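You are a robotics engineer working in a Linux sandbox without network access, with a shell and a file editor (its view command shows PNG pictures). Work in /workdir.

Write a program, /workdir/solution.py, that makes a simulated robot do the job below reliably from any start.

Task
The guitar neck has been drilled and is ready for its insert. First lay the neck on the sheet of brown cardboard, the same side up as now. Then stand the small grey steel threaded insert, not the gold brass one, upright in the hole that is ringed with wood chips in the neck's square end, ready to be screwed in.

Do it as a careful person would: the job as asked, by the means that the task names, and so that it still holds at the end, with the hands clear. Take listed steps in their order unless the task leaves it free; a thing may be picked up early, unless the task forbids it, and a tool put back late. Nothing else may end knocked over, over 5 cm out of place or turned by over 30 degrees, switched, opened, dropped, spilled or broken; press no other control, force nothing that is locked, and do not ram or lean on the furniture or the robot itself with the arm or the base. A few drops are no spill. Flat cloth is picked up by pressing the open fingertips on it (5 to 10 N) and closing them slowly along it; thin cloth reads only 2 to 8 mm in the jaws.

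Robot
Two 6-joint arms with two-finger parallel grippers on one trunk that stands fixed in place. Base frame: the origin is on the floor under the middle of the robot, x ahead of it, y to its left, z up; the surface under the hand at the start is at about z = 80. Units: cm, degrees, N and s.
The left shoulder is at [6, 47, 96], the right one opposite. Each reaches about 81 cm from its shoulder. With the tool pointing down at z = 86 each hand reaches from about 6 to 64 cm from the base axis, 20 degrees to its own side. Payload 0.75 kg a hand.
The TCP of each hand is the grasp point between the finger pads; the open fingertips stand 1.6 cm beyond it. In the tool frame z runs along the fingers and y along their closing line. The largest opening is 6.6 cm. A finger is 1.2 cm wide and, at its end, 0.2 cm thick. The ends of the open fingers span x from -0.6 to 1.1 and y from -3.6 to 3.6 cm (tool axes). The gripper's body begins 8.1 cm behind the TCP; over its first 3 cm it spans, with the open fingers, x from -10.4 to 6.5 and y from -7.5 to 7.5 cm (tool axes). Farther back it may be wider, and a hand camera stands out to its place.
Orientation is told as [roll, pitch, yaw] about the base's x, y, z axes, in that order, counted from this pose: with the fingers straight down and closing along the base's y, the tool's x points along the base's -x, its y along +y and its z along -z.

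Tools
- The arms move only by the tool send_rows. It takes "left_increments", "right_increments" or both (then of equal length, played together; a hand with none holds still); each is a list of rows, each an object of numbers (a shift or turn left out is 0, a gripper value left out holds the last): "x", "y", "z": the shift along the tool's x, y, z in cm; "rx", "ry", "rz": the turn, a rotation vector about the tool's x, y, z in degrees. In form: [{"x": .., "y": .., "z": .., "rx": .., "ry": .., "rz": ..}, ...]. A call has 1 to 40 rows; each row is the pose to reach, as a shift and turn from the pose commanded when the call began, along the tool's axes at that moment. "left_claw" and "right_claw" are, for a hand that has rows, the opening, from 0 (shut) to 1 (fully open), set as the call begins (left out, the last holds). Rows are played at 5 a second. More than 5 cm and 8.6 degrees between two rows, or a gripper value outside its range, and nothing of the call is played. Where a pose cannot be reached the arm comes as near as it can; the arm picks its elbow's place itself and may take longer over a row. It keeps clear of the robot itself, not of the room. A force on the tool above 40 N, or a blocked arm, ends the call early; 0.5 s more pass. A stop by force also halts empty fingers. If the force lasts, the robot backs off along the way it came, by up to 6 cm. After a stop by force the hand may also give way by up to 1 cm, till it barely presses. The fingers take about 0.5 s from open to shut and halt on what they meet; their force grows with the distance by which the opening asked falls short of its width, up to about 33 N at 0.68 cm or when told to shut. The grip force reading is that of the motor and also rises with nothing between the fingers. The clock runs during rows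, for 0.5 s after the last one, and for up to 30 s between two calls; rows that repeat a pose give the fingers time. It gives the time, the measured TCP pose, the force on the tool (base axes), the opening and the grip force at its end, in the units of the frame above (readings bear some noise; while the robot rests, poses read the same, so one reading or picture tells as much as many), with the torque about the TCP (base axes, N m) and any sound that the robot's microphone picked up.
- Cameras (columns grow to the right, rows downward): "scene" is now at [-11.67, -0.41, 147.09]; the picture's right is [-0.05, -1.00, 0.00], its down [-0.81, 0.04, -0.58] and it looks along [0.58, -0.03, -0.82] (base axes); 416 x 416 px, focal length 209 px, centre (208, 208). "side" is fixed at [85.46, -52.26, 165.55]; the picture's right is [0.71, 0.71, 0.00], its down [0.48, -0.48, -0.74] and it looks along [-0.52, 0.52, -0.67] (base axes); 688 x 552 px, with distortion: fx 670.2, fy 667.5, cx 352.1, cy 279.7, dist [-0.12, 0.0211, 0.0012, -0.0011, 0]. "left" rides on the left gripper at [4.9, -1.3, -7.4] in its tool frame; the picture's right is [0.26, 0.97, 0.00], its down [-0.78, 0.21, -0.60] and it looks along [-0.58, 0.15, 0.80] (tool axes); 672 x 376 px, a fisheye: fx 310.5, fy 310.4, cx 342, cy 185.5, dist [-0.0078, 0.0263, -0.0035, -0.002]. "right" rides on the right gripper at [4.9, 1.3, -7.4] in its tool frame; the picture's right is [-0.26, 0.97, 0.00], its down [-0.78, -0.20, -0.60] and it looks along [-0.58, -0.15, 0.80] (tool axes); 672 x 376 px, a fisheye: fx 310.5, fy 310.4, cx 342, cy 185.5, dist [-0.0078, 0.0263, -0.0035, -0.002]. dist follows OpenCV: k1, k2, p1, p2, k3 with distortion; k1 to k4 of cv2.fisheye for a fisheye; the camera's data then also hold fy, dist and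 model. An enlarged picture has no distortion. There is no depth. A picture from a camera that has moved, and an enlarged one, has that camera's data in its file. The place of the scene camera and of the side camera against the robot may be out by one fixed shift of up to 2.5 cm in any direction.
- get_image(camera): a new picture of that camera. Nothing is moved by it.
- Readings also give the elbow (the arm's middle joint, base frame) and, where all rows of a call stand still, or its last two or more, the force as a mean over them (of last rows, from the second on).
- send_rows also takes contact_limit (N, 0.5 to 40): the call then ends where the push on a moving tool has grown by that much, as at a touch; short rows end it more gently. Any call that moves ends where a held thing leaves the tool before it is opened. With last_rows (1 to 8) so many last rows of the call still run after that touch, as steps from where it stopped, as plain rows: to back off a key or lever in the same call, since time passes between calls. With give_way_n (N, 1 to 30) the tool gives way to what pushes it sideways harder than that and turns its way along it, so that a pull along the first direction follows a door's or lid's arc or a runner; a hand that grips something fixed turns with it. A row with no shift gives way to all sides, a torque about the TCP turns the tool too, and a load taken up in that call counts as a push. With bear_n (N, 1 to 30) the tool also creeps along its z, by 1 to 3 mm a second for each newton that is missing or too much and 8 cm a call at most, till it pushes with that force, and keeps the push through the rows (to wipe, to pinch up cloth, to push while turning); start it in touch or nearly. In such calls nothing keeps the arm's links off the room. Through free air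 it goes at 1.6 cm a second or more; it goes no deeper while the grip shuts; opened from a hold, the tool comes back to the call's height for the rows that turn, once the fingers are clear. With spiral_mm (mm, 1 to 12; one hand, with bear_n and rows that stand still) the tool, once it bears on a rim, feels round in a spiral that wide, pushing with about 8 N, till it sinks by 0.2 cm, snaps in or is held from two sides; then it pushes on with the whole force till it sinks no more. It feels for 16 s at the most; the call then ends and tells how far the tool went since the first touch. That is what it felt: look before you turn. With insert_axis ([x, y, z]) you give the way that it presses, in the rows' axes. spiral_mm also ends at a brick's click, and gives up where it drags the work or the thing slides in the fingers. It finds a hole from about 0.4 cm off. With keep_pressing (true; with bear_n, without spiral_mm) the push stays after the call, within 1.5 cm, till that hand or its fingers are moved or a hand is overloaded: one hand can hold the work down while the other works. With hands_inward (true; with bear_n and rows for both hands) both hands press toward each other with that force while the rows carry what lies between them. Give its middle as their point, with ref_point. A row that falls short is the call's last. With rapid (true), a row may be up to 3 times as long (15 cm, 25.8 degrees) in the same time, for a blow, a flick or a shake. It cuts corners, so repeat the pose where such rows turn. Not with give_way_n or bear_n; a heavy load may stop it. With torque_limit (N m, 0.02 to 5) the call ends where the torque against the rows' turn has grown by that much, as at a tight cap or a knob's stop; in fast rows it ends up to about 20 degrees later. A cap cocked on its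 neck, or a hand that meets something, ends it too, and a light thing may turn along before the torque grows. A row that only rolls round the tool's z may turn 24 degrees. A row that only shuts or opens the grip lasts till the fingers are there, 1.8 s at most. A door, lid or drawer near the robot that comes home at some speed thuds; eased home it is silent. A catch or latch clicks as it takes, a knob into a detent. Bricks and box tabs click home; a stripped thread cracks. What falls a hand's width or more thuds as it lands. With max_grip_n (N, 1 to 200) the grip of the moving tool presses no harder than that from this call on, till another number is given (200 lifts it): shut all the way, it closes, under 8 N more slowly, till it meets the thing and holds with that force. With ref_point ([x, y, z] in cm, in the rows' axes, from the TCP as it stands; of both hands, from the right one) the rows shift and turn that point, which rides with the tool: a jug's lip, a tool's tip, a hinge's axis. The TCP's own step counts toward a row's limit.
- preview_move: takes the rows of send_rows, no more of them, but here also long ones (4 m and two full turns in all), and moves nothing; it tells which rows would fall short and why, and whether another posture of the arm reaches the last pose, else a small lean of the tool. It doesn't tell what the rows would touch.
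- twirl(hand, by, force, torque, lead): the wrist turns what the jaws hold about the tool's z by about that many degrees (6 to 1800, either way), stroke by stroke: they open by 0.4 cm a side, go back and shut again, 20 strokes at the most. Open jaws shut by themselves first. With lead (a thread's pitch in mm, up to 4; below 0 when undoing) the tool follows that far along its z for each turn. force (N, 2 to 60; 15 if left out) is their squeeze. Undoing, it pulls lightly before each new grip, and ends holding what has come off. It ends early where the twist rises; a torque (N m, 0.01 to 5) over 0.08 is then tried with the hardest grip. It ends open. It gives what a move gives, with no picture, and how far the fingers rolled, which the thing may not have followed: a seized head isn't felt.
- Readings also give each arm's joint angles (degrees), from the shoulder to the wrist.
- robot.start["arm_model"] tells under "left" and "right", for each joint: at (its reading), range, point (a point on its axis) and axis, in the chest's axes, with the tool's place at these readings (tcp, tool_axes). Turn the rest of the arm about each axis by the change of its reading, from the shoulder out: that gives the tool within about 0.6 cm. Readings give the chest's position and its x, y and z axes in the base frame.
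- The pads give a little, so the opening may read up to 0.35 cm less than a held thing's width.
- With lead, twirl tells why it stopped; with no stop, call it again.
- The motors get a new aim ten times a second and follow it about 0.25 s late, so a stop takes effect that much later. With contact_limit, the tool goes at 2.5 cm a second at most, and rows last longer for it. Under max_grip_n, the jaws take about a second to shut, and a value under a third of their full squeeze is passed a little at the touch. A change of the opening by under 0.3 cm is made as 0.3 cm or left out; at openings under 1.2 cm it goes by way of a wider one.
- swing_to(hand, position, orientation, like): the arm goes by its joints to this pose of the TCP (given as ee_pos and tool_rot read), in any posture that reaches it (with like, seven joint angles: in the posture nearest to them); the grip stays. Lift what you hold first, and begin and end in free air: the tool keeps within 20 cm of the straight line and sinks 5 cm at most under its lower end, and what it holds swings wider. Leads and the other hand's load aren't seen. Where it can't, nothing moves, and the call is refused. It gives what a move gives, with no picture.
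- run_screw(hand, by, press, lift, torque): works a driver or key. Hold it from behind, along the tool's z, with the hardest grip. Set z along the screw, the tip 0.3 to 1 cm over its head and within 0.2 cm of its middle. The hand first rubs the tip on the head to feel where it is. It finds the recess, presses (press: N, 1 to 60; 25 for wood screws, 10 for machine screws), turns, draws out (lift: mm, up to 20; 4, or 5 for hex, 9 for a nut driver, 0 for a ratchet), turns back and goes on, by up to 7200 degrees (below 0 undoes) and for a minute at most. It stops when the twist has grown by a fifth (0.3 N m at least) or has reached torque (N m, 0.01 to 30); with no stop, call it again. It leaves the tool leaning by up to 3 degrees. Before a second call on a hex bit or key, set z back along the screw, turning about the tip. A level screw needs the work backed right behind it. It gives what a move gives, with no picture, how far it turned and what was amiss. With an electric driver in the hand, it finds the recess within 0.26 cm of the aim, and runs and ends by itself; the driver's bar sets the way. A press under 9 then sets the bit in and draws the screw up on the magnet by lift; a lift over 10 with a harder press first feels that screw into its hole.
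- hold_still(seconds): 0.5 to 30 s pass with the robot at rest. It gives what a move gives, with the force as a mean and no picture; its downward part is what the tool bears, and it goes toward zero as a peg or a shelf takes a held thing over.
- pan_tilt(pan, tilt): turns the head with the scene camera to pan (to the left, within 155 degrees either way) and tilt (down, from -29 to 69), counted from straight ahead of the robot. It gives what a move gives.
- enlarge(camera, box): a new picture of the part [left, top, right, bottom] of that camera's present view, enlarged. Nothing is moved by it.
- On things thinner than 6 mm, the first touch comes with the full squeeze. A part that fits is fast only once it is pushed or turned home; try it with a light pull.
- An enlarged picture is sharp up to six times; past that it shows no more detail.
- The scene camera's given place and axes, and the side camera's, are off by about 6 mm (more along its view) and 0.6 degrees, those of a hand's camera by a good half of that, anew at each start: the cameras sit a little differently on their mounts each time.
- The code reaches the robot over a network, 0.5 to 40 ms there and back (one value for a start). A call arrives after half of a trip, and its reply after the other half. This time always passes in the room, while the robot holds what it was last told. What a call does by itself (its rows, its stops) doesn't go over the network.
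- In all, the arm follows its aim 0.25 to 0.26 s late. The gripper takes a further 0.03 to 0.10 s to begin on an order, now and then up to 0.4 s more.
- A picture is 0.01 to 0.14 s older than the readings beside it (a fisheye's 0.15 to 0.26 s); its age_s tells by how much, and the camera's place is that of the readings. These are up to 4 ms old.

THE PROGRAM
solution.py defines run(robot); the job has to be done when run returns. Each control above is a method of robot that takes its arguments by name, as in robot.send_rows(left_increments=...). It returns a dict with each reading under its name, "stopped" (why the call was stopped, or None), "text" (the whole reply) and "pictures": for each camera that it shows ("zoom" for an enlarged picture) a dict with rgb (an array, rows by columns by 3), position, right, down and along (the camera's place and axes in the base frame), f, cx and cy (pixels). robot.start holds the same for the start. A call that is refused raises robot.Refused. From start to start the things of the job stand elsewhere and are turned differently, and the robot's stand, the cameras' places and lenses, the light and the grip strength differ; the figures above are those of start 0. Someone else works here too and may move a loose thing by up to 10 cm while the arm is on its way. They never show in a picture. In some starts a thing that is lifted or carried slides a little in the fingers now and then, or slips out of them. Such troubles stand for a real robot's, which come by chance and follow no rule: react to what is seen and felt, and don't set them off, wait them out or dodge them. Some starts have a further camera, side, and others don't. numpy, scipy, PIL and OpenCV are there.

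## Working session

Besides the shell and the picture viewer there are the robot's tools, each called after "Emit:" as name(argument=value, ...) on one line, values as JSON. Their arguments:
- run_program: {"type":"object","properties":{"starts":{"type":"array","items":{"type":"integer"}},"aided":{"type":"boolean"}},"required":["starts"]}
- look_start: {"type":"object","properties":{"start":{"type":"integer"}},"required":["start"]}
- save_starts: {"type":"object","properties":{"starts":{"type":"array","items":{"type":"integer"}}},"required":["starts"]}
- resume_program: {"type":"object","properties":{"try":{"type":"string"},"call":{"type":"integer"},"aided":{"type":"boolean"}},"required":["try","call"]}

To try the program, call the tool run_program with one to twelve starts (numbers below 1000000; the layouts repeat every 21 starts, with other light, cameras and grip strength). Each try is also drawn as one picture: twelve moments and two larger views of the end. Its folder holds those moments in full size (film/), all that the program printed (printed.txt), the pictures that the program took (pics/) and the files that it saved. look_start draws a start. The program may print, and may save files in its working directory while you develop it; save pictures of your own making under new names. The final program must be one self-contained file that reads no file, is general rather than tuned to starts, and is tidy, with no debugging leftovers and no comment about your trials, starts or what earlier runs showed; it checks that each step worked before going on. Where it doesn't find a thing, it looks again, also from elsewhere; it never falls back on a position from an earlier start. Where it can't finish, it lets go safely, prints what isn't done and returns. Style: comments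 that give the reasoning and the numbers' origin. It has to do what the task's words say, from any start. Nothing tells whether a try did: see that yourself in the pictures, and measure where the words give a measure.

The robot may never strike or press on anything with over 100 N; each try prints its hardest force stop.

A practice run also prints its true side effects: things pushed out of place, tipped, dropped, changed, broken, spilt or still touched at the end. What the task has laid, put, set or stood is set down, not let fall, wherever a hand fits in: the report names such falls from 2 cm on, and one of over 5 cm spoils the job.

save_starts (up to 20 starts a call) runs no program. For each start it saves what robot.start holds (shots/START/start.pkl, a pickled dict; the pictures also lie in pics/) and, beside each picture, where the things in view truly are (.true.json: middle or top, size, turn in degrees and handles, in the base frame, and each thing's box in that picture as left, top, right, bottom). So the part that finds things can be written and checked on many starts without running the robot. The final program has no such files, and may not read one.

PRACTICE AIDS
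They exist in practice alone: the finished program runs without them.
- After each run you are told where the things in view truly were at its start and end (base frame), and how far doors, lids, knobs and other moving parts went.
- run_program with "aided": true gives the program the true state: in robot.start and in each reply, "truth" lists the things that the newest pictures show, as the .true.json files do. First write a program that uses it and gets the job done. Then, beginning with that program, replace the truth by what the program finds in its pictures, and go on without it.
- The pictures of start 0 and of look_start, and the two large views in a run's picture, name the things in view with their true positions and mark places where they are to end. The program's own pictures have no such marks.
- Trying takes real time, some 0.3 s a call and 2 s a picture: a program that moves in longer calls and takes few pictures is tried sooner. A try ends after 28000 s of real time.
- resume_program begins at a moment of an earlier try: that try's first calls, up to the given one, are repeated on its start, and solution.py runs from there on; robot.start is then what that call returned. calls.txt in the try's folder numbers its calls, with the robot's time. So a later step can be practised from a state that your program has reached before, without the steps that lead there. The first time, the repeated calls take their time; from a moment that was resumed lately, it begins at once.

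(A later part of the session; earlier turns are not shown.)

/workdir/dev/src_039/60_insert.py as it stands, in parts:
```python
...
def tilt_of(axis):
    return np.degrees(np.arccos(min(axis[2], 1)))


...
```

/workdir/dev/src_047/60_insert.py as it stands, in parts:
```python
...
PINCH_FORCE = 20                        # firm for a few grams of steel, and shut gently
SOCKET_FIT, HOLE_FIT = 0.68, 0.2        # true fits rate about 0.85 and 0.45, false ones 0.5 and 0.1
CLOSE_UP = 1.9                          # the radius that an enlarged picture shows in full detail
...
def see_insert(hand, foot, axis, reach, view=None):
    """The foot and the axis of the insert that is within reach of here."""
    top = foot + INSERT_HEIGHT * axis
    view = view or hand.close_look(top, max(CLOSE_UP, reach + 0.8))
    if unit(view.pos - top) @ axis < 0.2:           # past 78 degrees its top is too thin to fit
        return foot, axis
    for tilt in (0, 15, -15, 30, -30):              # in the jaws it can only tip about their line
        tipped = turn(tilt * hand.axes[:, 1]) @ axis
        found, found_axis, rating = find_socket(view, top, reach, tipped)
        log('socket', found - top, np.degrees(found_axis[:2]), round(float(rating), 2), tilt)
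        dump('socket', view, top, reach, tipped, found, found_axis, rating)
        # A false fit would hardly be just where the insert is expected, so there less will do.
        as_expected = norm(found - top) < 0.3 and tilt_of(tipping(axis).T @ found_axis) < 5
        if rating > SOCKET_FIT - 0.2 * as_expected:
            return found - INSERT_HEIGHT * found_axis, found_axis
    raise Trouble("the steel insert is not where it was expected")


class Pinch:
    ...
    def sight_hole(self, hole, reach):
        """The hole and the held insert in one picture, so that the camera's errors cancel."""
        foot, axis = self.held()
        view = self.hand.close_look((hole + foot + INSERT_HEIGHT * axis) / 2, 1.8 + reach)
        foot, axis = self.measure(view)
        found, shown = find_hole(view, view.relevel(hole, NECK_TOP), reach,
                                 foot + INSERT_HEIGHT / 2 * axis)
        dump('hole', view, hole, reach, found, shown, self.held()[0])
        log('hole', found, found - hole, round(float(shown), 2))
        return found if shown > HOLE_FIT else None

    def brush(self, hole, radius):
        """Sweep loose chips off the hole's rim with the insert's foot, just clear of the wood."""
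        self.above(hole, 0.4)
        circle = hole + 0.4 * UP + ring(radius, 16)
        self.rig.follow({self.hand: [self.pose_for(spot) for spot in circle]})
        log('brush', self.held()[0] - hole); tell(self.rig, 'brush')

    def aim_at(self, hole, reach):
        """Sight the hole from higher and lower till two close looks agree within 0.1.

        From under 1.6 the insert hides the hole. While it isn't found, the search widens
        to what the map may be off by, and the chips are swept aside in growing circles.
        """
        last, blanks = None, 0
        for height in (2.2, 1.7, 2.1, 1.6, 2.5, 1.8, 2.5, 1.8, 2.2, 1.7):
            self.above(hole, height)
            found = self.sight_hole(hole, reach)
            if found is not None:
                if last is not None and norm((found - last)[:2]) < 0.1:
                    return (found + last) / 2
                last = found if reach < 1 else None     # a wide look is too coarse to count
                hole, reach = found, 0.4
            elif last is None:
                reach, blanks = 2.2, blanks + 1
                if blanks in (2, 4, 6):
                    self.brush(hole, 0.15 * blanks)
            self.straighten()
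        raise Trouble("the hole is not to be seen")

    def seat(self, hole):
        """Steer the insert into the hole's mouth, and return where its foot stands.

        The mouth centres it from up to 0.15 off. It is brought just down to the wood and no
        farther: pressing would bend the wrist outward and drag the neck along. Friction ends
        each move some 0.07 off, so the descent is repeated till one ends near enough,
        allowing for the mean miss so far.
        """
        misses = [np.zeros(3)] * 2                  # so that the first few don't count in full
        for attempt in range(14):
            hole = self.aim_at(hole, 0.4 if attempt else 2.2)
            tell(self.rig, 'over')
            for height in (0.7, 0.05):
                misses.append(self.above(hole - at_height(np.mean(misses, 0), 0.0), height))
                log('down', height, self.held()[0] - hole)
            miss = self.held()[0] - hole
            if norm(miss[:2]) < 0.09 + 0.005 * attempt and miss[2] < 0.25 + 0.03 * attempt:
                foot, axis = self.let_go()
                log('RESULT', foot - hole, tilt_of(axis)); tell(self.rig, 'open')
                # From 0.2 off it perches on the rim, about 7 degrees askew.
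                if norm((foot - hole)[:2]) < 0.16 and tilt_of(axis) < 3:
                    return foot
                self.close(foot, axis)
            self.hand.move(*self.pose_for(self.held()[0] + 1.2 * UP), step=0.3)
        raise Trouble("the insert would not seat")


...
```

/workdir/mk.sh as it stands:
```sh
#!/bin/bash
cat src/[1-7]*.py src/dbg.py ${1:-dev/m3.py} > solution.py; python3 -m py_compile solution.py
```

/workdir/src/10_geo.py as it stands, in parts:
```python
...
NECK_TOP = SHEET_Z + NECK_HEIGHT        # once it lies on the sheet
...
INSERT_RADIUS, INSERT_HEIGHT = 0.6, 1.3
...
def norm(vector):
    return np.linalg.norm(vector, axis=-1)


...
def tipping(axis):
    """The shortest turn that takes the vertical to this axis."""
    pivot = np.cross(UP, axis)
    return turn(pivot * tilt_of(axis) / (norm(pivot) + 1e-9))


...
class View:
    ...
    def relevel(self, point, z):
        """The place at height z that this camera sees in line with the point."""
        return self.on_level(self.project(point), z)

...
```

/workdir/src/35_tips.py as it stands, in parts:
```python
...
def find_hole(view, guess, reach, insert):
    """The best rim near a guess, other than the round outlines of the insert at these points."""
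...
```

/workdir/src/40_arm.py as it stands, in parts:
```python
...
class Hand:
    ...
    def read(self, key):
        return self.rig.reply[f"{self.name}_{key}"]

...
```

```bash
cd /workdir; cat src/10_geo.py src/50_neck.py
```

```text
"""Lay the guitar neck on the cardboard, then stand the steel insert in its hole.

The head camera maps the bench from above. Each hand matches its own pictures to that
map, which takes out what the motor readings and the camera mounts are off by. Both hands
carry the neck; one hand then takes the insert and steers it into the hole by sight.
Every step ends with a new look at the bench, which decides what is done next.

Units are cm, degrees and N, in the base frame unless a comment says otherwise.
"""
import contextlib
import copy
import itertools

import cv2
import numpy as np
from scipy.optimize import least_squares, minimize
from scipy.spatial.transform import Rotation

# The bench's height is given with the task. The sizes of the work are measured on pictures
# of it; where it lies is always found anew.
BENCH_Z = 80.0
SHEET_Z = 80.4
SHEET_SIZE = np.array([78.0, 34.6])     # the width is taken at the ends of its bowed edge
NECK_HEIGHT = 2.7
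NECK_TOP = SHEET_Z + NECK_HEIGHT        # once it lies on the sheet
FINGERBOARD = 0.6                       # the height of the dark stripe at the foot of its sides
# Along the neck, distances count from the hole toward the head: (distance, half width).
NECK_OUTLINE = np.array([[-5.6, 2.8], [7, 2.65], [41.3, 2.2], [43, 2.3], [45.3, 3.7],
                         [57, 2.9], [58.5, 1.0]])
NECK_MIDDLE = NECK_OUTLINE[[0, -1], 0].mean()
NECK_RIM = np.vstack([NECK_OUTLINE, NECK_OUTLINE * [1, -1]])
TUNERS = np.array([[d, side * w] for d, w in ((46.55, 2.15), (50.55, 1.97), (54.55, 1.8))
                   for side in (-1, 1)])
INSERT_RADIUS, INSERT_HEIGHT = 0.6, 1.3
FACE_RADIUS = 0.455                     # the insert's flat top
SOCKET_FLATS = 0.6                      # the hexagon in it, across its flats
HOLE_RADIUS = 0.527

UP = np.array([0.0, 0.0, 1.0])
DOWN = np.diag([-1.0, 1.0, -1.0])       # the tool's axes at orientation [0, 0, 0]


class Trouble(Exception):
    """A step did not work. The caller looks again and has another go."""


def insist(action):
    """For what must not be left half done by a stop, such as putting a load down."""
    for _ in range(2):
        with contextlib.suppress(Trouble):
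            return action()
    return action()


# ---------------------------------------------------------------- geometry

def turn(vector):
    return Rotation.from_rotvec(vector, degrees=True).as_matrix()


def rotvec(matrix):
    return Rotation.from_matrix(matrix).as_rotvec(degrees=True)


def nearest_rotation(matrix):
    u, _, vt = np.linalg.svd(matrix)
    return u @ vt


def norm(vector):
    return np.linalg.norm(vector, axis=-1)


def unit(vector):
    vector = np.asarray(vector, float)
    return vector / norm(vector)[..., None]


def over(value, limit):
    return np.maximum(value - limit, 0)


def cheapest(choices):
    return min(choices, key=lambda choice: choice[0])


def heading(vector):
    return np.degrees(np.arctan2(vector[1], vector[0]))


def tilt_of(axis):
    return np.degrees(np.arccos(np.clip(axis[2], -1, 1)))


def tipping(axis):
    """The shortest turn that takes the vertical to this axis."""
    pivot = np.cross(UP, axis)
    return turn(pivot * tilt_of(axis) / (norm(pivot) + 1e-9))


def at_height(xy, z):
    xy = np.asarray(xy, float)[..., :2]
    return np.concatenate([xy, np.broadcast_to(z, xy.shape[:-1])[..., None]], -1)


def leaning(azimuth, lean):
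    """Tool axes with the fingers leaning toward an azimuth and closing level."""
    return turn(azimuth * UP) @ turn([0, -lean, 0]) @ DOWN


class Frame:
    """Where a flat-lying thing is: an origin and the heading of its long axis."""

    def __init__(self, origin, yaw):
        self.origin, self.yaw = np.array(origin[:2], float), float(yaw)
        self.axes = turn(yaw * UP)[:2, :2]

    def world(self, local):
        return self.origin + np.asarray(local, float) @ self.axes.T

    def local(self, points):
        return (np.asarray(points, float)[..., :2] - self.origin) @ self.axes


def inside_sheet(sheet, points):
    """How far points lie inside the sheet's edge (below 0: outside)."""
    return (SHEET_SIZE / 2 - np.abs(sheet.local(points))).min(-1)


def half_width(along):
    return np.interp(along, *NECK_OUTLINE.T)


def outside_neck(neck, points):
    """How far points lie from the neck's outline (below 0: on the neck)."""
    along, across = np.moveaxis(neck.local(points), -1, 0)
    beyond = np.maximum(NECK_OUTLINE[0, 0] - along, along - NECK_OUTLINE[-1, 0])
    return np.maximum(np.abs(across) - half_width(along), beyond)


def surface_z(sheet, points):
    return np.where(inside_sheet(sheet, points) > 0, SHEET_Z, BENCH_Z)


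# ---------------------------------------------------------------- pictures

class View:
    """A picture with its camera: pinhole, or fisheye for a hand's whole picture."""

    def __init__(self, picture):
        self.rgb = picture["rgb"]
        self.pos = np.array(picture["position"], float)
        self.axes = nearest_rotation(np.array([picture[k] for k in ("right", "down", "along")]).T)
        self.focal = np.array([picture["f"], picture.get("fy", picture["f"])])
        self.centre = np.array([picture["cx"], picture["cy"]])
        self.fisheye = picture["dist"] if picture.get("model") == "fisheye" else None

    def moved(self, pivot, shift, rotation):
        other = copy.copy(self)
        other.pos = pivot + shift + rotation @ (self.pos - pivot)
        other.axes = rotation @ self.axes
        return other

    def pixels_per_cm(self, point):
        return self.focal[0] / norm(point - self.pos)

    def stretch(self, angle):
        return 1 + sum(k * angle ** (2 * i + 2) for i, k in enumerate(self.fisheye))

    def project(self, points):
        q = (np.asarray(points, float) - self.pos) @ self.axes
        if self.fisheye is None:
            return q[..., :2] / np.maximum(q[..., 2:], 1e-3) * self.focal + self.centre
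        radius = norm(q[..., :2])[..., None] + 1e-9
        angle = np.minimum(np.arctan2(radius, q[..., 2:]), 1.5)   # the lens model folds back later
        return q[..., :2] / radius * angle * self.stretch(angle) * self.focal + self.centre

    def ray(self, pixels):
        xy = (np.asarray(pixels, float) - self.centre) / self.focal
        radius = norm(xy)[..., None] + 1e-9
        angle = np.arctan(radius)
        if self.fisheye is not None:
            for _ in range(8):
                angle = radius / self.stretch(angle)
        return np.concatenate([xy / radius * np.sin(angle), np.cos(angle)], -1) @ self.axes.T

    def on_level(self, pixels, z):
        ray = self.ray(pixels)
        return self.pos + ray * (z - self.pos[2]) / ray[..., 2:]

    def relevel(self, point, z):
        """The place at height z that this camera sees in line with the point."""
        return self.on_level(self.project(point), z)

    def sample(self, points):
        """The colours at a grid of points, and how many pixels each lies inside the border."""
        uv = self.project(points).astype(np.float32)
        inset = np.minimum(uv, np.array(self.rgb.shape[1::-1]) - 1 - uv).min(-1)
        colours = cv2.remap(self.rgb, uv[..., 0], uv[..., 1], cv2.INTER_LINEAR,
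                            borderMode=cv2.BORDER_REPLICATE)
        return colours.astype(np.float32), inset


def grid(low, high, step):
    """The xy of a top-down picture whose rows run along x and columns along y."""
    lines = [np.arange(*limits) for limits in zip(low, high, np.broadcast_to(step, 2))]
    return np.stack(np.meshgrid(*lines, indexing="ij"), -1)


def blur(image, sigma):
    return cv2.GaussianBlur(image.astype(np.float32), (0, 0), sigma)


def disc(radius):
    return cv2.getStructuringElement(cv2.MORPH_ELLIPSE, (2 * radius + 1,) * 2)


def shrunk(mask):
    return cv2.erode(mask.astype(np.uint8), np.ones((3, 3), np.uint8)) > 0


def brightness(rgb):
    """In logarithms, so that contrasts read the same in any light; the 8 tames dark grain."""
    return np.log(rgb[..., :2].mean(-1).astype(np.float32) + 8)


def ratio(rgb, a, b):
    """One channel against another, likewise: (0, 1) tells redness and (1, 2) yellowness."""
    return np.log((rgb[..., a] + np.float32(8)) / (rgb[..., b] + np.float32(8)))


def bare_ground(rgb):
    """Wood or card, as against the black arms, the grey floor and coloured tools."""
    red = rgb[..., 0]
    lit = red > 0.4 * np.percentile(red, 90)
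    return lit & (red > 1.25 * rgb[..., 2]) & (red > 0.96 * rgb[..., 1])


def peak(image):
    return np.unravel_index(np.argmax(image), image.shape)


def peaks(image, spacing, floor):
    """Local maxima over a floor, the highest first."""
    top = cv2.dilate(image, np.ones((spacing, spacing), np.uint8))
    found = np.argwhere((image == top) & (image > floor))
    return sorted(map(tuple, found), key=lambda index: -image[index])


# ---------------------------------------------------------------- step 1: the neck

# The hands hold the square heel behind the hole, and the shaft just short of the nut.
HEEL_GRIP, HEAD_GRIP = -3.0, 38.5
LEANS = np.arange(10, 39, 2)            # leaning more, the camera's mount would touch the head
# The lift clears the inserts by 1.5 and no more, so that the neck has little to fall.
LIFT = SHEET_Z - BENCH_Z + INSERT_HEIGHT + 1.5
# The parts of the way ahead and sideways: mostly sideways first, as tools stand beside the sheet.
STAGES = ((0, 0), (0.05, 0.2), (0.12, 0.55), (0.25, 0.87), (0.6, 1), (1, 1))


def neck_holds(rig, neck):
    """For each hand, the heel's first: where along the neck it grips, and which way it leans."""
    heel, head = rig.hands if neck.axes[1, 0] < 0 else rig.hands[::-1]
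    return {heel: (HEEL_GRIP, 0), head: (HEAD_GRIP, 180)}


def hold_pose(neck, hold, lean, z):
    along, facing = hold
    return at_height(neck.world([along, 0]), z), leaning(neck.yaw + facing, lean)


def place_costs(survey, turned, holes):
    """How poor places for the neck are: near the sheet's edge or an insert. Over 90 won't do.

    The places are those of the hole, for a neck that lies like the one at the origin.
    """
    margin = inside_sheet(survey.sheet, holes[:, None] + turned.world(NECK_RIM)).min(-1)
    off_centre = norm(holes + turned.world([NECK_MIDDLE, 0]) - survey.sheet.origin)
    costs = np.where(margin < 0.5, np.inf, 2 * over(2, margin) + 0.05 * off_centre)
    for insert, room in ((survey.steel, 3.2), (survey.brass, 2.6)):     # fingers go round the steel
        if insert is not None:
            gap = outside_neck(turned, insert[:2] - holes)
            costs += 3 * over(room, gap) + 100 * (gap < 1.8)
    if survey.steel is not None and survey.steel[0] > survey.sheet.origin[0]:
        # On the sheet's far half it takes a flat hand, whose camera comes low 12 short of it.
        costs += 0.3 * over(15, outside_neck(turned, survey.steel[:2] - holes))
    return costs


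def reach_costs(survey, turned, holes, hand, hold, lean):
    """How awkward it is for a hand to take the neck to such places at this lean."""
    tip, axes = hold_pose(turned, hold, lean, SHEET_Z + 3)
    tips = tip + at_height(holes, 0.0)
    at_first = hand.span(*hold_pose(survey.neck, hold, lean, BENCH_Z + 7))
    span = np.maximum(hand.span(tips, axes), at_first)
    costs = 0.3 * over(span, EASY_SPAN) ** 2 + 20 * over(span, MAX_SPAN) + 0.03 * lean
    if hand.side < 0:                   # the drill press's table overhangs the sheet's right end
        costs += 0.7 * over(np.abs(survey.sheet.local(hand.wrist(tips, axes))[:, 0]), 25)
    if hold[0] == HEEL_GRIP:            # this hand will also have to reach the hole, leaning little
        costs += over(norm(holes - hand.shoulder[:2]), 62)
    return costs


def plan_carry(survey, holds):
    """The best place for the neck on the sheet, and the lean of each hand for the carry."""
    sheet, neck = survey.sheet, survey.neck
    square = neck.yaw + (sheet.yaw - neck.yaw + 90) % 180 - 90
    middles = sheet.world(grid((-7, -14), (7.1, 14.1), 0.5).reshape(-1, 2))
    plans = []
    for skew in range(-12, 13, 2):
        turned = Frame((0, 0), square + skew)
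        holes = middles - turned.world([NECK_MIDDLE, 0])
        costs, leans = place_costs(survey, turned, holes) + 0.03 * abs(skew), {}
        for hand, hold in holds.items():
            by_lean = [reach_costs(survey, turned, holes, hand, hold, lean) for lean in LEANS]
            costs, leans[hand] = costs + np.min(by_lean, 0), LEANS[np.argmin(by_lean, 0)]
        i = np.argmin(costs)
        plans.append((costs[i], Frame(holes[i], turned.yaw), {h: leans[h][i] for h in holds}))
    cost, place, leans = cheapest(plans)
    log('plan', cost, place.origin, place.yaw, list(leans.values()))
    if cost > 90:
        raise Trouble("there is no free place on the sheet that both hands reach")
    return place, leans


def check_chips(hand, survey):
    """Someone may have moved the neck since the map was made: are the chips still there?"""
    step = 0.15
    points = at_height(survey.neck.origin + grid((-6, -6), (6, 6), step), BENCH_Z + NECK_HEIGHT)

    def heap(rgb):
        red = ratio(rgb, 0, 1)
        redder = blur(np.clip(red - np.median(red), 0, 0.4), 1.5 / step)
        return redder.max(), points[peak(redder)]

    mapped, was_at = heap(survey.colours(points)[0])
    seen, is_at = heap(hand.on_map(View(hand.look())).sample(points)[0])
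    log('chips', was_at, mapped, is_at, seen)
    # A whole heap rates over 0.2. Without one, only the fingers can tell that the neck is there.
    if mapped > 0.12 and (seen < 0.06 or norm(is_at - was_at) > 1.2):
        raise Trouble("the neck is no longer where it was seen")


class Carry:
    """The neck's trip, with a hand near each end: its length would twist it out of one."""

    def __init__(self, rig, survey):
        self.rig, self.survey, self.holds = rig, survey, neck_holds(rig, survey.neck)
        self.place, self.leans = plan_carry(survey, self.holds)
        # The 1 cm wide tips grip low, where the sides are steep: their lower corner is 0.5 up.
        self.low = {hand: 0.5 + 0.5 * np.sin(np.radians(lean)) for hand, lean in self.leans.items()}

    def poses(self, neck, height):
        return {hand: hold_pose(neck, hold, self.leans[hand], BENCH_Z + self.low[hand] + height)
                for hand, hold in self.holds.items()}

    def holding(self):
        """The hands whose opening is the neck's width; the pads give by up to 0.35."""
        return [hand for hand, (along, _) in self.holds.items()
                if abs(hand.read("opening") - 2 * half_width(along)) < 0.6]

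    def check_hold(self):
        if len(self.holding()) < 2:
            raise Trouble("a hand has no proper hold of the neck")

    def approach(self):
        """Bring the open fingers down round the neck."""
        rig, neck, hands = self.rig, self.survey.neck, list(self.holds)
        rig.grip(dict.fromkeys(hands, FULL_OPENING))
        rig.move(self.poses(neck, 9.4), step=4)
        for hand in hands:
            hand.locate(self.survey)
        rig.move(self.poses(neck, 3.8), step=1.2)
        check_chips(hands[0], self.survey)
        for hand, pose in self.poses(neck, 0).items():
            hand.move(*pose, step=0.5)
            # Close to its own body, the robot stops the fingers short; 1 of the side is enough.
            height = hand.tip()[2] - BENCH_Z
            if height > NECK_HEIGHT - 1:
                raise Trouble("the fingers did not get down beside the neck")
            self.low[hand] = max(self.low[hand], height - 0.2)
            # Going down, the joints' friction reads as 5 to 10 N. More is a fingertip on the bench.
            if hand.read("wrist_force")[2] > 12:
                hand.offset[2] -= 0.3
                hand.move(*pose)

    def cross(self):
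        """Lift, carry and lower. What the load makes an arm sag is added to the next stage."""
        neck, place, sag = self.survey.neck, self.place, dict.fromkeys(self.holds, 0.2)
        for ahead, aside in STAGES:
            self.check_hold()
            goals = self.poses(Frame(neck.origin + (ahead, aside) * (place.origin - neck.origin),
                                     neck.yaw + ahead * (place.yaw - neck.yaw)), LIFT)
            raised = {hand: (tip + sag[hand] * UP, axes) for hand, (tip, axes) in goals.items()}
            self.rig.move(raised, step=1.2 if ahead else 0.5)
            for hand, (tip, _) in goals.items():
                sag[hand] += 0.6 * (tip - hand.tip())[2]
        self.check_hold()
        # The hands' height is good to 0.3, so that much lower the neck is sure to lie.
        self.rig.move(self.poses(place, SHEET_Z - BENCH_Z - 0.3), step=0.3)

    def land(self):
        """A hand that has lost the neck is now above it: only one that still holds it goes down."""
        goals = {}
        for hand in self.holding():
            ground = surface_z(self.survey.sheet, hand.tip())
            goals[hand] = at_height(hand.tip(), ground + self.low[hand]), hand.axes
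        if goals:
            self.rig.move(goals, step=0.3)


def lay_neck(rig, survey):
    carry = Carry(rig, survey)
    carry.approach()
    try:
        rig.grip(dict.fromkeys(carry.holds, 0))
        carry.cross()
    except Trouble:
        insist(carry.land)
        raise
    finally:
        rig.release(dict.fromkeys(carry.holds, FULL_OPENING))
        clear = {hand: (at_height(hand.tip(), BENCH_Z + 5), hand.axes) for hand in carry.holds}
        rig.move(clear, step=0.7)
```

```bash
cd /workdir; python3 - <<'E'
p='src/60_insert.py'; s=open(p).read()
def rep(a,b):
    global s
    assert s.count(a)==1,a
    s=s.replace(a,b)
rep("SOCKET_FIT, HOLE_FIT = 0.68, 0.2        # true fits rate about 0.85 and 0.45, false ones 0.5 and 0.1",
    "SOCKET_FIT, HOLE_FIT = 0.55, 0.2        # true fits rate about 0.75 and 0.45, false ones 0.4 and 0.1")
rep("    for tilt in (0, 15, -15, 30, -30):              # in the jaws it can only tip about their line",
    "    for tilt in (0, 5, -5, 15, -15, 30, -30):       # in the jaws it can only tip about their line")
rep("""        # A false fit would hardly be just where the insert is expected, so there less will do.
        as_expected = norm(found - top) < 0.3 and tilt_of(tipping(axis).T @ found_axis) < 5
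        if rating > SOCKET_FIT - 0.2 * as_expected:
""","""        if rating > SOCKET_FIT:
""")
rep("""        found, shown = find_hole(view, view.relevel(hole, NECK_TOP), reach,
                                 foot + INSERT_HEIGHT / 2 * axis)
""","""        ends = np.array([foot, foot + INSERT_HEIGHT * axis])
        found, shown = find_hole(view, view.relevel(hole, NECK_TOP), reach, ends)
""")
rep("""        last, blanks = None, 0
""","""        expected, last, blanks = hole, None, 0
""")
rep("""                reach, blanks = 2.2, blanks + 1
                if blanks in (2, 4, 6):
                    self.brush(hole, 0.15 * blanks)
""","""                blanks += 1
                if blanks in (2, 4, 6):
                    self.brush(hole, 0.15 * blanks)
                hole, reach = expected, 2.2
""")
rep("if norm((foot - hole)[:2]) < 0.16 and tilt_of(axis) < 3:","if norm((foot - hole)[:2]) < 0.3 and tilt_of(axis) < 3:")
open(p,'w').write(s)
E
./mk.sh; cat dev/m3.py; cat dev/sum.py
```

```text
real_run = run
def run(robot):
    try: real_run(robot)
    except Exception:
        import traceback; log('Error', traceback.format_exc()[-700:].replace('\n', ' | '))
    finally: save()
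import sys,glob,re
runs=sorted(glob.glob('runs/*_start*'))
n=int(sys.argv[1]); keys=sys.argv[2].split(',') if len(sys.argv)>2 else ['TROUBLE','STOP','RESULT','DONE','FAILED','direct','staged','Error','line ']
for r in runs[-n:]:
    print('==',r)
    L=open(r+'/log.txt').readlines(); last=[l for l in L if l.startswith('TRUTH survey')][-1:]
    for l in L+[l.replace('survey','end',1) for l in last]:
        if l.startswith('TRUTH end') or (l.startswith('TRUTH') and any(k.startswith('TRUTH') and l.startswith(k) for k in keys)):
            T=eval(l[l.index('['):]); print('  ',l.split()[1],[(t[0],t[1],t[3]) for t in T if t[0]=='steel' or (t[0]=='neck' and t[3] is None)])
        elif any(k in l for k in keys) and not l.startswith('TRUTH'): print('  ',re.sub(r'(\.\d\d)\d+',r'\1',l.rstrip())[:170])
```

Emit:
run_program(starts=[217])

```text
start 217: the program ran to its end; ended at 141 s after 97 calls; force stops 0; side effects: none; picture: runs/048_start217/film.png
truly, at the start (base frame, cm): guitar neck middle [28.5, -12.5, 81.3], turned -91.0 degrees; cardboard sheet middle [55.9, 11.5, 80.2], turned -86.0 degrees; steel threaded insert middle [64.3, 21.1, 81.0], turned -86.0 degrees; neck heel hole top [28.8, 13.9, 80.9], turned -91.0 degrees; right bench drawer middle [42.2, -8.0, 67.8], slid to 0.0 (shut 0.0, open 34.0)
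truly, at the end (base frame, cm): guitar neck middle [43.9, 6.5, 81.7], turned -87.0 degrees; cardboard sheet middle [55.9, 11.5, 80.2], turned -86.0 degrees; steel threaded insert middle [42.4, 32.8, 83.7], turned -84.0 degrees; neck heel hole top [42.4, 32.8, 81.3], turned -87.0 degrees; black neck bolt middle [35.0, 70.0, 83.6], turned -90.0 degrees; mahogany trial block middle [35.0, 70.0, 81.4], turned -90.0 degrees; plywood board middle [62.6, -50.1, 97.8], turned -90.0 degrees; drill press switch middle [56.6, -49.3, 133.2], turned to -25.0 degrees (shut -25.0, open 25.0); grip mat middle [63.5, -51.5, 97.2], its own corners [[50.2, -31.0, 97.2], [50.2, -71.1, 97.2], [71.0, -72.4, 97.2], [80.0, -31.0, 97.2]], 100% lying open; drill chuck middle [65.0, -50.0, 118.1], turned to 0.0 degrees (shut 0.0, open 360.0); drill press table middle [64.5, -50.6, 95.4], slid to 0.0 (shut 0.0, open 4.0); quill lock lever middle [63.9, -42.5, 128.0], turned to 70.0 degrees (shut 0.0, open 70.0); long hex key middle [48.3, 75.0, 81.0], turned -90.0 degrees; drill quill middle [65.0, -50.0, 128.9], slid to 0.0 (shut 0.0, open 6.0)
truly, parts that move: right bench drawer slides from 0 (shut) to 340 (open) mm: 0 at the start, 0 to 0 on the way, 0 at the end; left bench drawer slides from 0 (shut) to 340 (open) mm: 0 at the start, 0 to 0 on the way, 0 at the end; drill press switch turns from -25 (shut) to 25 (open) degrees: -25 at the start, -25 to -25 on the way, -25 at the end; drill chuck turns from 0 (shut) to 360 (open) degrees: 0 at the start, 0 to 0 on the way, 0 at the end; drill press table slides from 0 (shut) to 40 (open) mm: 0 at the start, 0 to 0 on the way, 0 at the end; quill lock lever turns from 0 (shut) to 70 (open) degrees: 70 at the start, 70 to 70 on the way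, 70 at the end; drill quill slides from 0 (shut) to 60 (open) mm: 0 at the start, 0 to 0 on the way, 0 at the end
```

```bash
cd /workdir; grep -v '^  ' runs/048_start217/log.txt | cut -c1-170
```

```text
survey neck [26.58 14.88] -90.67253445454365 sheet [53.02 12.54] 93.5 steel [61.59 22.03 80.4 ] [62.3  12.13 80.4 ] 1.0264915977330433
grip [('left', 6.61, 0.0, array([ 26.74,  48.01, 107.91]))]
left seat [ 0.6  -0.12 -0.1 ] 0.73
left locate 0.66 [ 1.41 -0.1   1.1 ] [-2.05  1.1   0.09]
grip [('right', 6.61, 0.0, array([ 26.69, -47.9 , 107.88]))]
right seat [-0.16  0.2   0.28] 0.63
right locate 0.54 [-0.86 -0.1   1.99] [-2.02  1.04  0.07]
plan 1.335967123799258 [40.2  33.75] -86.49999999999999 [np.int64(10), np.int64(12)]
grip [('left', 6.61, 0.0, array([34.82, 32.4 , 94.61])), ('right', 6.61, 0.0, array([36.98, -7.17, 94.5 ]))]
left locate 0.72 [-0.58 -0.2  -0.26] [-0.1  -0.11 -0.12]
right locate 0.71 [0.35 0.1  0.7 ] [-0.1   0.02 -0.18]
chips [26.28 14.58 82.7 ] 0.22208512 [26.43 14.43 82.7 ] 0.26624689
grip [('left', 5.52, 33.2, array([26.6 , 17.83, 80.5 ])), ('right', 4.31, 33.1, array([ 26.14, -23.52,  80.64]))]
grip [('left', 6.61, 0.0, array([40.21, 36.84, 80.93])), ('right', 6.61, 0.1, array([42.51, -4.5 , 81.07]))]
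survey neck [40.06 33.75] -86.77017821370075 sheet [53.02 12.54] 93.5 steel [61.66 22.06 80.4 ] [62.34 12.16 80.4 ] 1.0038643756900345
direct 0.5863458656767893 26.000000000000007
grip [('left', 3.0, 0.1, array([ 24.63,  49.  , 107.83]))]
socket [ 0.74  0.23 -0.27] [-0.34  0.51] 0.74 0
socket [ 0.07 -0.06  0.17] [-0.25 -0.4 ] 0.75 0
socket [-0.14  0.04 -0.09] [ 0.56 -0.16] 0.76 0
grip [('left', 1.12, 19.8, array([61.59, 22.04, 80.75]))]
socket [0.07 0.08 0.08] [ 0.23 -0.28] 0.78 0
held [0.22 0.11 0.3 ] 0.35909456641427834
socket [-0.01 -0.02 -0.03] [0.36 0.12] 0.72 0
held [0.23 0.07 0.33] 0.3773873189656994
hole [39.63 33.81 83.02] [-0.43  0.06 -0.08] 0.43
socket [-0.03 -0.01  0.03] [ 0.23 -0.43] 0.79 0
held [0.24 0.06 0.29] 0.4898395366400884
hole [39.59 33.82 83.07] [-0.04  0.01  0.05] 0.38
socket [-0.   -0.02  0.01] [ 0.32 -0.44] 0.79 0
held [0.23 0.04 0.29] 0.5389305942823966
hole [39.58 33.82 83.1 ] [-0.02 -0.    0.03] 0.38
down 0.7 [ 0.15 -0.2   0.68]
down 0.05 [ 0.09 -0.    0.04]
grip [('left', 3.02, 0.1, array([39.73, 33.69, 83.45]))]
socket [ 0.03 -0.01 -0.14] [-0.13 -0.83] 0.75 0
RESULT [ 0.12  0.01 -0.1 ] 0.837969808300268
survey neck [40.05 33.75] -86.76787460154488 sheet [53.02 12.54] 93.5 steel [40.07 33.73 83.1 ] [62.35 12.16 80.4 ] 0.9863648164601492
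DONE
```

Emit:
run_program(starts=[219,223,224,225,243,244,245,246])

```text
start 219: the program ran to its end; ended at 142 s after 97 calls; force stops 0; side effects: none; picture: runs/049_start219/film.png
truly, at the start (base frame, cm): guitar neck middle [26.6, -19.5, 81.3], turned -97.0 degrees; cardboard sheet middle [54.0, 8.0, 80.2], turned -90.0 degrees; steel threaded insert middle [63.0, 17.0, 81.0], turned -90.0 degrees; neck heel hole top [29.9, 6.6, 80.9], turned -97.0 degrees; right bench drawer middle [42.2, -13.0, 67.8], slid to 0.0 (shut 0.0, open 34.0)
truly, at the end (base frame, cm): guitar neck middle [44.6, 5.9, 81.7], turned -91.0 degrees; cardboard sheet middle [54.0, 8.0, 80.2], turned -90.0 degrees; steel threaded insert middle [45.0, 32.2, 83.7], turned -90.0 degrees; neck heel hole top [45.0, 32.3, 81.3], turned -91.0 degrees; mahogany trial block middle [35.0, 65.0, 81.4], turned -90.0 degrees; plywood board middle [62.6, -55.1, 97.8], turned -90.0 degrees; drill press switch middle [56.6, -54.3, 133.2], turned to -25.0 degrees (shut -25.0, open 25.0); long hex key middle [48.3, 70.0, 81.0], turned -90.0 degrees; grip mat middle [63.5, -56.5, 97.2], its own corners [[50.2, -36.0, 97.2], [50.2, -76.1, 97.2], [71.0, -77.4, 97.2], [80.0, -36.0, 97.2]], 100% lying open; drill chuck middle [65.0, -55.0, 118.1], turned to 0.0 degrees (shut 0.0, open 360.0); drill press table middle [64.5, -55.6, 95.4], slid to 0.0 (shut 0.0, open 4.0); quill lock lever middle [63.9, -47.5, 128.0], turned to 70.0 degrees (shut 0.0, open 70.0); drill quill middle [65.0, -55.0, 128.9], slid to 0.0 (shut 0.0, open 6.0)
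truly, parts that move: right bench drawer slides from 0 (shut) to 340 (open) mm: 0 at the start, 0 to 0 on the way, 0 at the end; vise jaw slides from 0 (shut) to 90 (open) mm: 80 at the start, 80 to 80 on the way, 80 at the end; left bench drawer slides from 0 (shut) to 340 (open) mm: 0 at the start, 0 to 0 on the way, 0 at the end; drill press switch turns from -25 (shut) to 25 (open) degrees: -25 at the start, -25 to -25 on the way, -25 at the end; drill chuck turns from 0 (shut) to 360 (open) degrees: 0 at the start, 0 to 0 on the way, 0 at the end; drill press table slides from 0 (shut) to 40 (open) mm: 0 at the start, 0 to 0 on the way, 0 at the end; quill lock lever turns from 0 (shut) to 70 (open) degrees: 70 at the start, 70 to 70 on the way, 70 at the end; drill quill slides from 0 (shut) to 60 (open) mm: 0 at the start, 0 to 0 on the way, 0 at the end

start 223: the program ran to its end; ended at 260 s after 187 calls; force stops 0; side effects: none; picture: runs/049_start223/film.png
truly, at the start (base frame, cm): guitar neck middle [33.3, -24.7, 81.3], turned -93.0 degrees; cardboard sheet middle [59.5, -3.0, 80.2], turned 92.0 degrees; steel threaded insert middle [50.9, -12.4, 81.0], turned 92.0 degrees; neck heel hole top [34.5, 1.6, 80.9], turned -93.0 degrees; brass threaded insert middle [50.5, -2.4, 81.0], turned 92.0 degrees; right bench drawer middle [47.2, -18.0, 67.8], slid to 0.0 (shut 0.0, open 34.0)
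truly, at the end (base frame, cm): guitar neck middle [56.6, -3.5, 81.7], turned -90.0 degrees; cardboard sheet middle [59.6, -3.0, 80.2], turned 92.0 degrees; steel threaded insert middle [56.5, 22.9, 83.7], turned 142.0 degrees; neck heel hole top [56.5, 22.9, 81.3], turned -90.0 degrees; black neck bolt middle [40.0, 60.0, 83.6], turned -90.0 degrees; mahogany trial block middle [40.0, 60.0, 81.4], turned -90.0 degrees; vise jaw middle [25.8, 78.0, 85.8], slid to 8.0 (shut 0.0, open 9.0); long hex key middle [53.3, 65.0, 81.0], turned -90.0 degrees; vise handle middle [17.1, 78.0, 84.0], turned to 7200.0 degrees (shut 0.0, open 8100.0); plywood board middle [67.6, -60.1, 97.8], turned -90.0 degrees
truly, parts that move: right bench drawer slides from 0 (shut) to 340 (open) mm: 0 at the start, 0 to 0 on the way, 0 at the end; vise jaw slides from 0 (shut) to 90 (open) mm: 80 at the start, 80 to 80 on the way, 80 at the end; drill press switch turns from -25 (shut) to 25 (open) degrees: -25 at the start, -25 to -25 on the way, -25 at the end; vise handle turns from 0 (shut) to 8100 (open) degrees: 7200 at the start, 7200 to 7200 on the way, 7200 at the end; left bench drawer slides from 0 (shut) to 340 (open) mm: 0 at the start, 0 to 0 on the way, 0 at the end; drill press table slides from 0 (shut) to 40 (open) mm: 0 at the start, 0 to 0 on the way, 0 at the end
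Looking again: the steel insert is not where it was expected.

start 224: the program ran to its end; ended at 154 s after 112 calls; force stops 0; side effects: none; picture: runs/049_start224/film.png
truly, at the start (base frame, cm): guitar neck middle [27.5, -6.0, 81.3], turned -96.0 degrees; cardboard sheet middle [54.0, 8.0, 80.2], turned -90.0 degrees; steel threaded insert middle [63.0, 17.0, 81.0], turned -90.0 degrees; neck heel hole top [30.2, 20.2, 80.9], turned -96.0 degrees; brass threaded insert middle [63.0, 7.0, 81.0], turned -90.0 degrees; black neck bolt middle [35.0, 65.0, 83.6], turned -90.0 degrees; mahogany trial block middle [35.0, 65.0, 81.4], turned -90.0 degrees
truly, at the end (base frame, cm): guitar neck middle [45.4, 4.5, 81.7], turned -90.0 degrees; cardboard sheet middle [54.0, 8.0, 80.2], turned -90.0 degrees; steel threaded insert middle [45.4, 30.8, 83.7], turned -92.0 degrees; neck heel hole top [45.3, 30.8, 81.3], turned -90.0 degrees; black neck bolt middle [35.0, 65.0, 83.6], turned -90.0 degrees; mahogany trial block middle [35.0, 65.0, 81.4], turned -90.0 degrees; plywood board middle [62.6, -55.1, 97.8], turned -90.0 degrees; drill press switch middle [56.6, -54.3, 133.2], turned to -25.0 degrees (shut -25.0, open 25.0); grip mat middle [63.5, -56.5, 97.2], its own corners [[50.2, -36.0, 97.2], [50.2, -76.1, 97.2], [71.0, -77.4, 97.2], [80.0, -36.0, 97.2]], 100% lying open; long hex key middle [48.3, 70.0, 81.0], turned -90.0 degrees; drill chuck middle [65.0, -55.0, 118.1], turned to 0.0 degrees (shut 0.0, open 360.0); drill press table middle [64.5, -55.6, 95.4], slid to 0.0 (shut 0.0, open 4.0); quill lock lever middle [63.9, -47.5, 128.0], turned to 70.0 degrees (shut 0.0, open 70.0); drill quill middle [65.0, -55.0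, 128.9], slid to 0.0 (shut 0.0, open 6.0)
truly, parts that move: vise jaw slides from 0 (shut) to 90 (open) mm: 80 at the start, 80 to 80 on the way, 80 at the end; drill chuck turns from 0 (shut) to 360 (open) degrees: 0 at the start, 0 to 0 on the way, 0 at the end; drill press table slides from 0 (shut) to 40 (open) mm: 0 at the start, 0 to 0 on the way, 0 at the end; quill lock lever turns from 0 (shut) to 70 (open) degrees: 70 at the start, 70 to 70 on the way, 70 at the end; drill quill slides from 0 (shut) to 60 (open) mm: 0 at the start, 0 to 0 on the way, 0 at the end; drill press switch turns from -25 (shut) to 25 (open) degrees: -25 at the start, -25 to -25 on the way, -25 at the end

start 225: the program ran to its end; ended at 146 s after 104 calls; force stops 0; side effects: none; picture: runs/049_start225/film.png
truly, at the start (base frame, cm): guitar neck middle [26.8, -19.5, 81.3], turned -95.0 degrees; cardboard sheet middle [54.0, 8.0, 80.2], turned -90.0 degrees; steel threaded insert middle [63.0, 17.0, 81.0], turned -90.0 degrees; neck heel hole top [29.1, 6.8, 80.9], turned -95.0 degrees; brass threaded insert middle [63.0, 7.0, 81.0], turned -90.0 degrees; black neck bolt middle [35.0, 65.0, 83.6], turned -90.0 degrees
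truly, at the end (base frame, cm): guitar neck middle [44.1, 6.1, 81.7], turned -90.0 degrees; cardboard sheet middle [54.0, 8.0, 80.2], turned -90.0 degrees; steel threaded insert middle [44.2, 32.5, 83.7], turned -81.0 degrees; neck heel hole top [44.2, 32.4, 81.3], turned -90.0 degrees; mahogany trial block middle [35.0, 65.0, 81.4], turned -90.0 degrees; plywood board middle [62.6, -55.1, 97.8], turned -90.0 degrees; drill press switch middle [56.6, -54.3, 133.2], turned to -25.0 degrees (shut -25.0, open 25.0); long hex key middle [48.3, 70.0, 81.0], turned -90.0 degrees; grip mat middle [63.5, -56.5, 97.2], its own corners [[50.2, -36.0, 97.2], [50.2, -76.1, 97.2], [71.0, -77.4, 97.2], [80.0, -36.0, 97.2]], 100% lying open; drill chuck middle [65.0, -55.0, 118.1], turned to 0.0 degrees (shut 0.0, open 360.0); drill press table middle [64.5, -55.6, 95.4], slid to 0.0 (shut 0.0, open 4.0); quill lock lever middle [63.9, -47.5, 128.0], turned to 70.0 degrees (shut 0.0, open 70.0); vise jaw middle [20.8, 83.0, 85.8], slid to 8.0 (shut 0.0, open 9.0); drill quill middle [65.0, -55.0, 128.9], slid to 0.0 (shut 0.0, open 6.0)
truly, parts that move: vise jaw slides from 0 (shut) to 90 (open) mm: 80 at the start, 80 to 80 on the way, 80 at the end; drill press switch turns from -25 (shut) to 25 (open) degrees: -25 at the start, -25 to -25 on the way, -25 at the end; drill chuck turns from 0 (shut) to 360 (open) degrees: 0 at the start, 0 to 0 on the way, 0 at the end; drill press table slides from 0 (shut) to 40 (open) mm: 0 at the start, 0 to 0 on the way, 0 at the end; quill lock lever turns from 0 (shut) to 70 (open) degrees: 70 at the start, 70 to 70 on the way, 70 at the end; drill quill slides from 0 (shut) to 60 (open) mm: 0 at the start, 0 to 0 on the way, 0 at the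 end; sixth tuner post turns from -720 (shut) to 720 (open) degrees: -0 at the start, -0 to -0 on the way, -0 at the end

start 243: the program ran to its end; ended at 142 s after 97 calls; force stops 0; side effects: none; picture: runs/049_start243/film.png
truly, at the start (base frame, cm): guitar neck middle [31.5, -18.4, 81.3], turned -90.0 degrees; cardboard sheet middle [55.2, 8.4, 80.2], turned 88.0 degrees; steel threaded insert middle [45.9, -0.3, 81.0], turned 88.0 degrees; neck heel hole top [31.5, 8.0, 80.9], turned -90.0 degrees; brass threaded insert middle [46.2, 9.7, 81.0], turned 88.0 degrees
truly, at the end (base frame, cm): guitar neck middle [52.0, 4.1, 81.7], turned -94.0 degrees; cardboard sheet middle [55.3, 8.4, 80.2], turned 88.0 degrees; steel threaded insert middle [53.8, 30.4, 83.7], turned 115.0 degrees; neck heel hole top [53.8, 30.4, 81.3], turned -94.0 degrees; black neck bolt middle [35.0, 65.0, 83.6], turned -90.0 degrees; mahogany trial block middle [35.0, 65.0, 81.4], turned -90.0 degrees; plywood board middle [62.6, -55.1, 97.8], turned -90.0 degrees; grip mat middle [63.5, -56.5, 97.2], its own corners [[50.2, -36.0, 97.2], [50.2, -76.1, 97.2], [71.0, -77.4, 97.2], [80.0, -36.0, 97.2]], 100% lying open; drill chuck middle [65.0, -55.0, 118.1], turned to 0.0 degrees (shut 0.0, open 360.0); long hex key middle [48.3, 70.0, 81.0], turned -90.0 degrees; drill press table middle [64.5, -55.6, 95.4], slid to 0.0 (shut 0.0, open 4.0); quill lock lever middle [63.9, -47.5, 128.0], turned to 70.0 degrees (shut 0.0, open 70.0); vise jaw middle [20.8, 83.0, 85.8], slid to 8.0 (shut 0.0, open 9.0); drill quill middle [65.0, -55.0, 128.9], slid to 0.0 (shut 0.0, open 6.0)
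truly, parts that move: vise jaw slides from 0 (shut) to 90 (open) mm: 80 at the start, 80 to 80 on the way, 80 at the end; drill press switch turns from -25 (shut) to 25 (open) degrees: -25 at the start, -25 to -25 on the way, -25 at the end; drill chuck turns from 0 (shut) to 360 (open) degrees: 0 at the start, 0 to 0 on the way, 0 at the end; drill press table slides from 0 (shut) to 40 (open) mm: 0 at the start, 0 to 0 on the way, 0 at the end; quill lock lever turns from 0 (shut) to 70 (open) degrees: 70 at the start, 70 to 70 on the way, 70 at the end; drill quill slides from 0 (shut) to 60 (open) mm: 0 at the start, 0 to 0 on the way, 0 at the end

start 244: the program ran to its end; ended at 442 s after 299 calls; force stops 0; side effects: none; picture: runs/049_start244/film.png
truly, at the start (base frame, cm): guitar neck middle [33.3, -24.7, 81.3], turned -93.0 degrees; cardboard sheet middle [59.5, -3.0, 80.2], turned 92.0 degrees; steel threaded insert middle [50.9, -12.4, 81.0], turned 92.0 degrees; neck heel hole top [34.5, 1.6, 80.9], turned -93.0 degrees; brass threaded insert middle [50.5, -2.4, 81.0], turned 92.0 degrees; right bench drawer middle [47.2, -18.0, 67.8], slid to 0.0 (shut 0.0, open 34.0)
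truly, at the end (base frame, cm): guitar neck middle [56.3, -1.7, 81.7], turned -90.0 degrees; cardboard sheet middle [59.5, -3.0, 80.2], turned 92.0 degrees; steel threaded insert middle [56.5, 24.6, 83.7], turned 151.0 degrees; neck heel hole top [56.5, 24.7, 81.3], turned -90.0 degrees; mahogany trial block middle [40.0, 60.0, 81.4], turned -90.0 degrees; long hex key middle [53.3, 65.0, 81.0], turned -90.0 degrees; drill press switch middle [61.6, -59.3, 133.2], turned to -25.0 degrees (shut -25.0, open 25.0); plywood board middle [67.6, -60.1, 97.8], turned -90.0 degrees
truly, parts that move: right bench drawer slides from 0 (shut) to 340 (open) mm: 0 at the start, 0 to 0 on the way, 0 at the end; vise jaw slides from 0 (shut) to 90 (open) mm: 80 at the start, 80 to 80 on the way, 80 at the end; vise handle turns from 0 (shut) to 8100 (open) degrees: 7200 at the start, 7200 to 7200 on the way, 7200 at the end; drill press switch turns from -25 (shut) to 25 (open) degrees: -25 at the start, -25 to -25 on the way, -25 at the end; left bench drawer slides from 0 (shut) to 340 (open) mm: 0 at the start, 0 to 0 on the way, 0 at the end; drill press table slides from 0 (shut) to 40 (open) mm: 0 at the start, 0 to 0 on the way, 0 at the end
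Looking again: a move was cut short: stopped in row 9 (right hand): the held thing left the tool; the commanded pose is now the measured one.
Looking again: a move was cut short: stopped in row 8 (left hand): the held thing left the tool; the commanded pose is now the measured one.
Looking again: a move was cut short: stopped in row 7 (right hand): the held thing left the tool; the commanded pose is now the measured one.
Looking again: a move was cut short: stopped in row 9 (right hand): the held thing left the tool; the commanded pose is now the measured one.
Looking again: a move was cut short: stopped in row 9 (right hand): the held thing left the tool; the commanded pose is now the measured one.

start 245: the program ran to its end; ended at 204 s after 144 calls; force stops 0; side effects: none; picture: runs/049_start245/film.png
truly, at the start (base frame, cm): guitar neck middle [27.5, -6.0, 81.3], turned -96.0 degrees; cardboard sheet middle [54.0, 8.0, 80.2], turned -90.0 degrees; steel threaded insert middle [63.0, 17.0, 81.0], turned -90.0 degrees; neck heel hole top [30.2, 20.2, 80.9], turned -96.0 degrees; brass threaded insert middle [63.0, 7.0, 81.0], turned -90.0 degrees; black neck bolt middle [35.0, 65.0, 83.6], turned -90.0 degrees
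truly, at the end (base frame, cm): guitar neck middle [45.2, 4.9, 81.7], turned -90.0 degrees; cardboard sheet middle [54.0, 8.0, 80.2], turned -90.0 degrees; steel threaded insert middle [45.3, 31.2, 83.7], turned -109.0 degrees; neck heel hole top [45.3, 31.2, 81.3], turned -90.0 degrees; black neck bolt middle [35.0, 65.0, 83.6], turned -90.0 degrees; mahogany trial block middle [35.0, 65.0, 81.4], turned -90.0 degrees; plywood board middle [62.6, -55.1, 97.8], turned -90.0 degrees; grip mat middle [63.5, -56.5, 97.2], its own corners [[50.2, -36.0, 97.2], [50.2, -76.1, 97.2], [71.0, -77.4, 97.2], [80.0, -36.0, 97.2]], 100% lying open; long hex key middle [48.3, 70.0, 81.0], turned -90.0 degrees; drill chuck middle [65.0, -55.0, 118.1], turned to 0.0 degrees (shut 0.0, open 360.0); drill press table middle [64.5, -55.6, 95.4], slid to 0.0 (shut 0.0, open 4.0); quill lock lever middle [63.9, -47.5, 128.0], turned to 70.0 degrees (shut 0.0, open 70.0); vise jaw middle [20.8, 83.0, 85.8], slid to 8.0 (shut 0.0, open 9.0); drill quill middle [65.0, -55.0, 128.9], slid to 0.0 (shut 0.0, open 6.0)
truly, parts that move: vise jaw slides from 0 (shut) to 90 (open) mm: 80 at the start, 80 to 80 on the way, 80 at the end; drill chuck turns from 0 (shut) to 360 (open) degrees: 0 at the start, 0 to 0 on the way, 0 at the end; drill press table slides from 0 (shut) to 40 (open) mm: 0 at the start, 0 to 0 on the way, 0 at the end; quill lock lever turns from 0 (shut) to 70 (open) degrees: 70 at the start, 70 to 70 on the way, 70 at the end; drill quill slides from 0 (shut) to 60 (open) mm: 0 at the start, 0 to 0 on the way, 0 at the end; drill press switch turns from -25 (shut) to 25 (open) degrees: -25 at the start, -25 to -25 on the way, -25 at the end
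Looking again: a move was cut short: stopped in row 5 (left hand): the held thing left the tool; the commanded pose is now the measured one.

start 246: the program ran to its end; ended at 206 s after 152 calls; force stops 0; side effects: none; picture: runs/049_start246/film.png
truly, at the start (base frame, cm): guitar neck middle [26.8, -19.5, 81.3], turned -95.0 degrees; cardboard sheet middle [54.0, 8.0, 80.2], turned -90.0 degrees; steel threaded insert middle [63.0, 17.0, 81.0], turned -90.0 degrees; neck heel hole top [29.1, 6.8, 80.9], turned -95.0 degrees; right bench drawer middle [42.2, -13.0, 67.8], slid to 0.0 (shut 0.0, open 34.0); brass threaded insert middle [63.0, 7.0, 81.0], turned -90.0 degrees
truly, at the end (base frame, cm): guitar neck middle [44.9, 5.8, 81.7], turned -91.0 degrees; cardboard sheet middle [54.0, 8.0, 80.2], turned -90.0 degrees; steel threaded insert middle [45.2, 32.1, 83.7], turned -98.0 degrees; neck heel hole top [45.2, 32.2, 81.3], turned -91.0 degrees; black neck bolt middle [35.0, 65.0, 83.6], turned -90.0 degrees; mahogany trial block middle [35.0, 65.0, 81.4], turned -90.0 degrees; plywood board middle [62.6, -55.1, 97.8], turned -90.0 degrees; long hex key middle [48.3, 70.0, 81.0], turned -90.0 degrees; grip mat middle [63.5, -56.5, 97.2], its own corners [[50.2, -36.0, 97.2], [50.2, -76.1, 97.2], [71.0, -77.4, 97.2], [80.0, -36.0, 97.2]], 100% lying open; drill chuck middle [65.0, -55.0, 118.1], turned to 0.0 degrees (shut 0.0, open 360.0); drill press table middle [64.5, -55.6, 95.4], slid to 0.0 (shut 0.0, open 4.0); quill lock lever middle [63.9, -47.5, 128.0], turned to 70.0 degrees (shut 0.0, open 70.0); vise jaw middle [20.8, 83.0, 85.8], slid to 8.0 (shut 0.0, open 9.0); drill quill middle [65.0, -55.0,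 128.9], slid to 0.0 (shut 0.0, open 6.0)
truly, parts that move: right bench drawer slides from 0 (shut) to 340 (open) mm: 0 at the start, 0 to 0 on the way, 0 at the end; vise jaw slides from 0 (shut) to 90 (open) mm: 80 at the start, 80 to 80 on the way, 80 at the end; left bench drawer slides from 0 (shut) to 340 (open) mm: 0 at the start, 0 to 0 on the way, 0 at the end; drill press switch turns from -25 (shut) to 25 (open) degrees: -25 at the start, -25 to -25 on the way, -25 at the end; drill chuck turns from 0 (shut) to 360 (open) degrees: 0 at the start, 0 to 0 on the way, 0 at the end; drill press table slides from 0 (shut) to 40 (open) mm: 0 at the start, 0 to 0 on the way, 0 at the end; quill lock lever turns from 0 (shut) to 70 (open) degrees: 70 at the start, 70 to 70 on the way, 70 at the end; drill quill slides from 0 (shut) to 60 (open) mm: 0 at the start, 0 to 0 on the way, 0 at the end
Looking again: the steel insert is not where it was expected.
```

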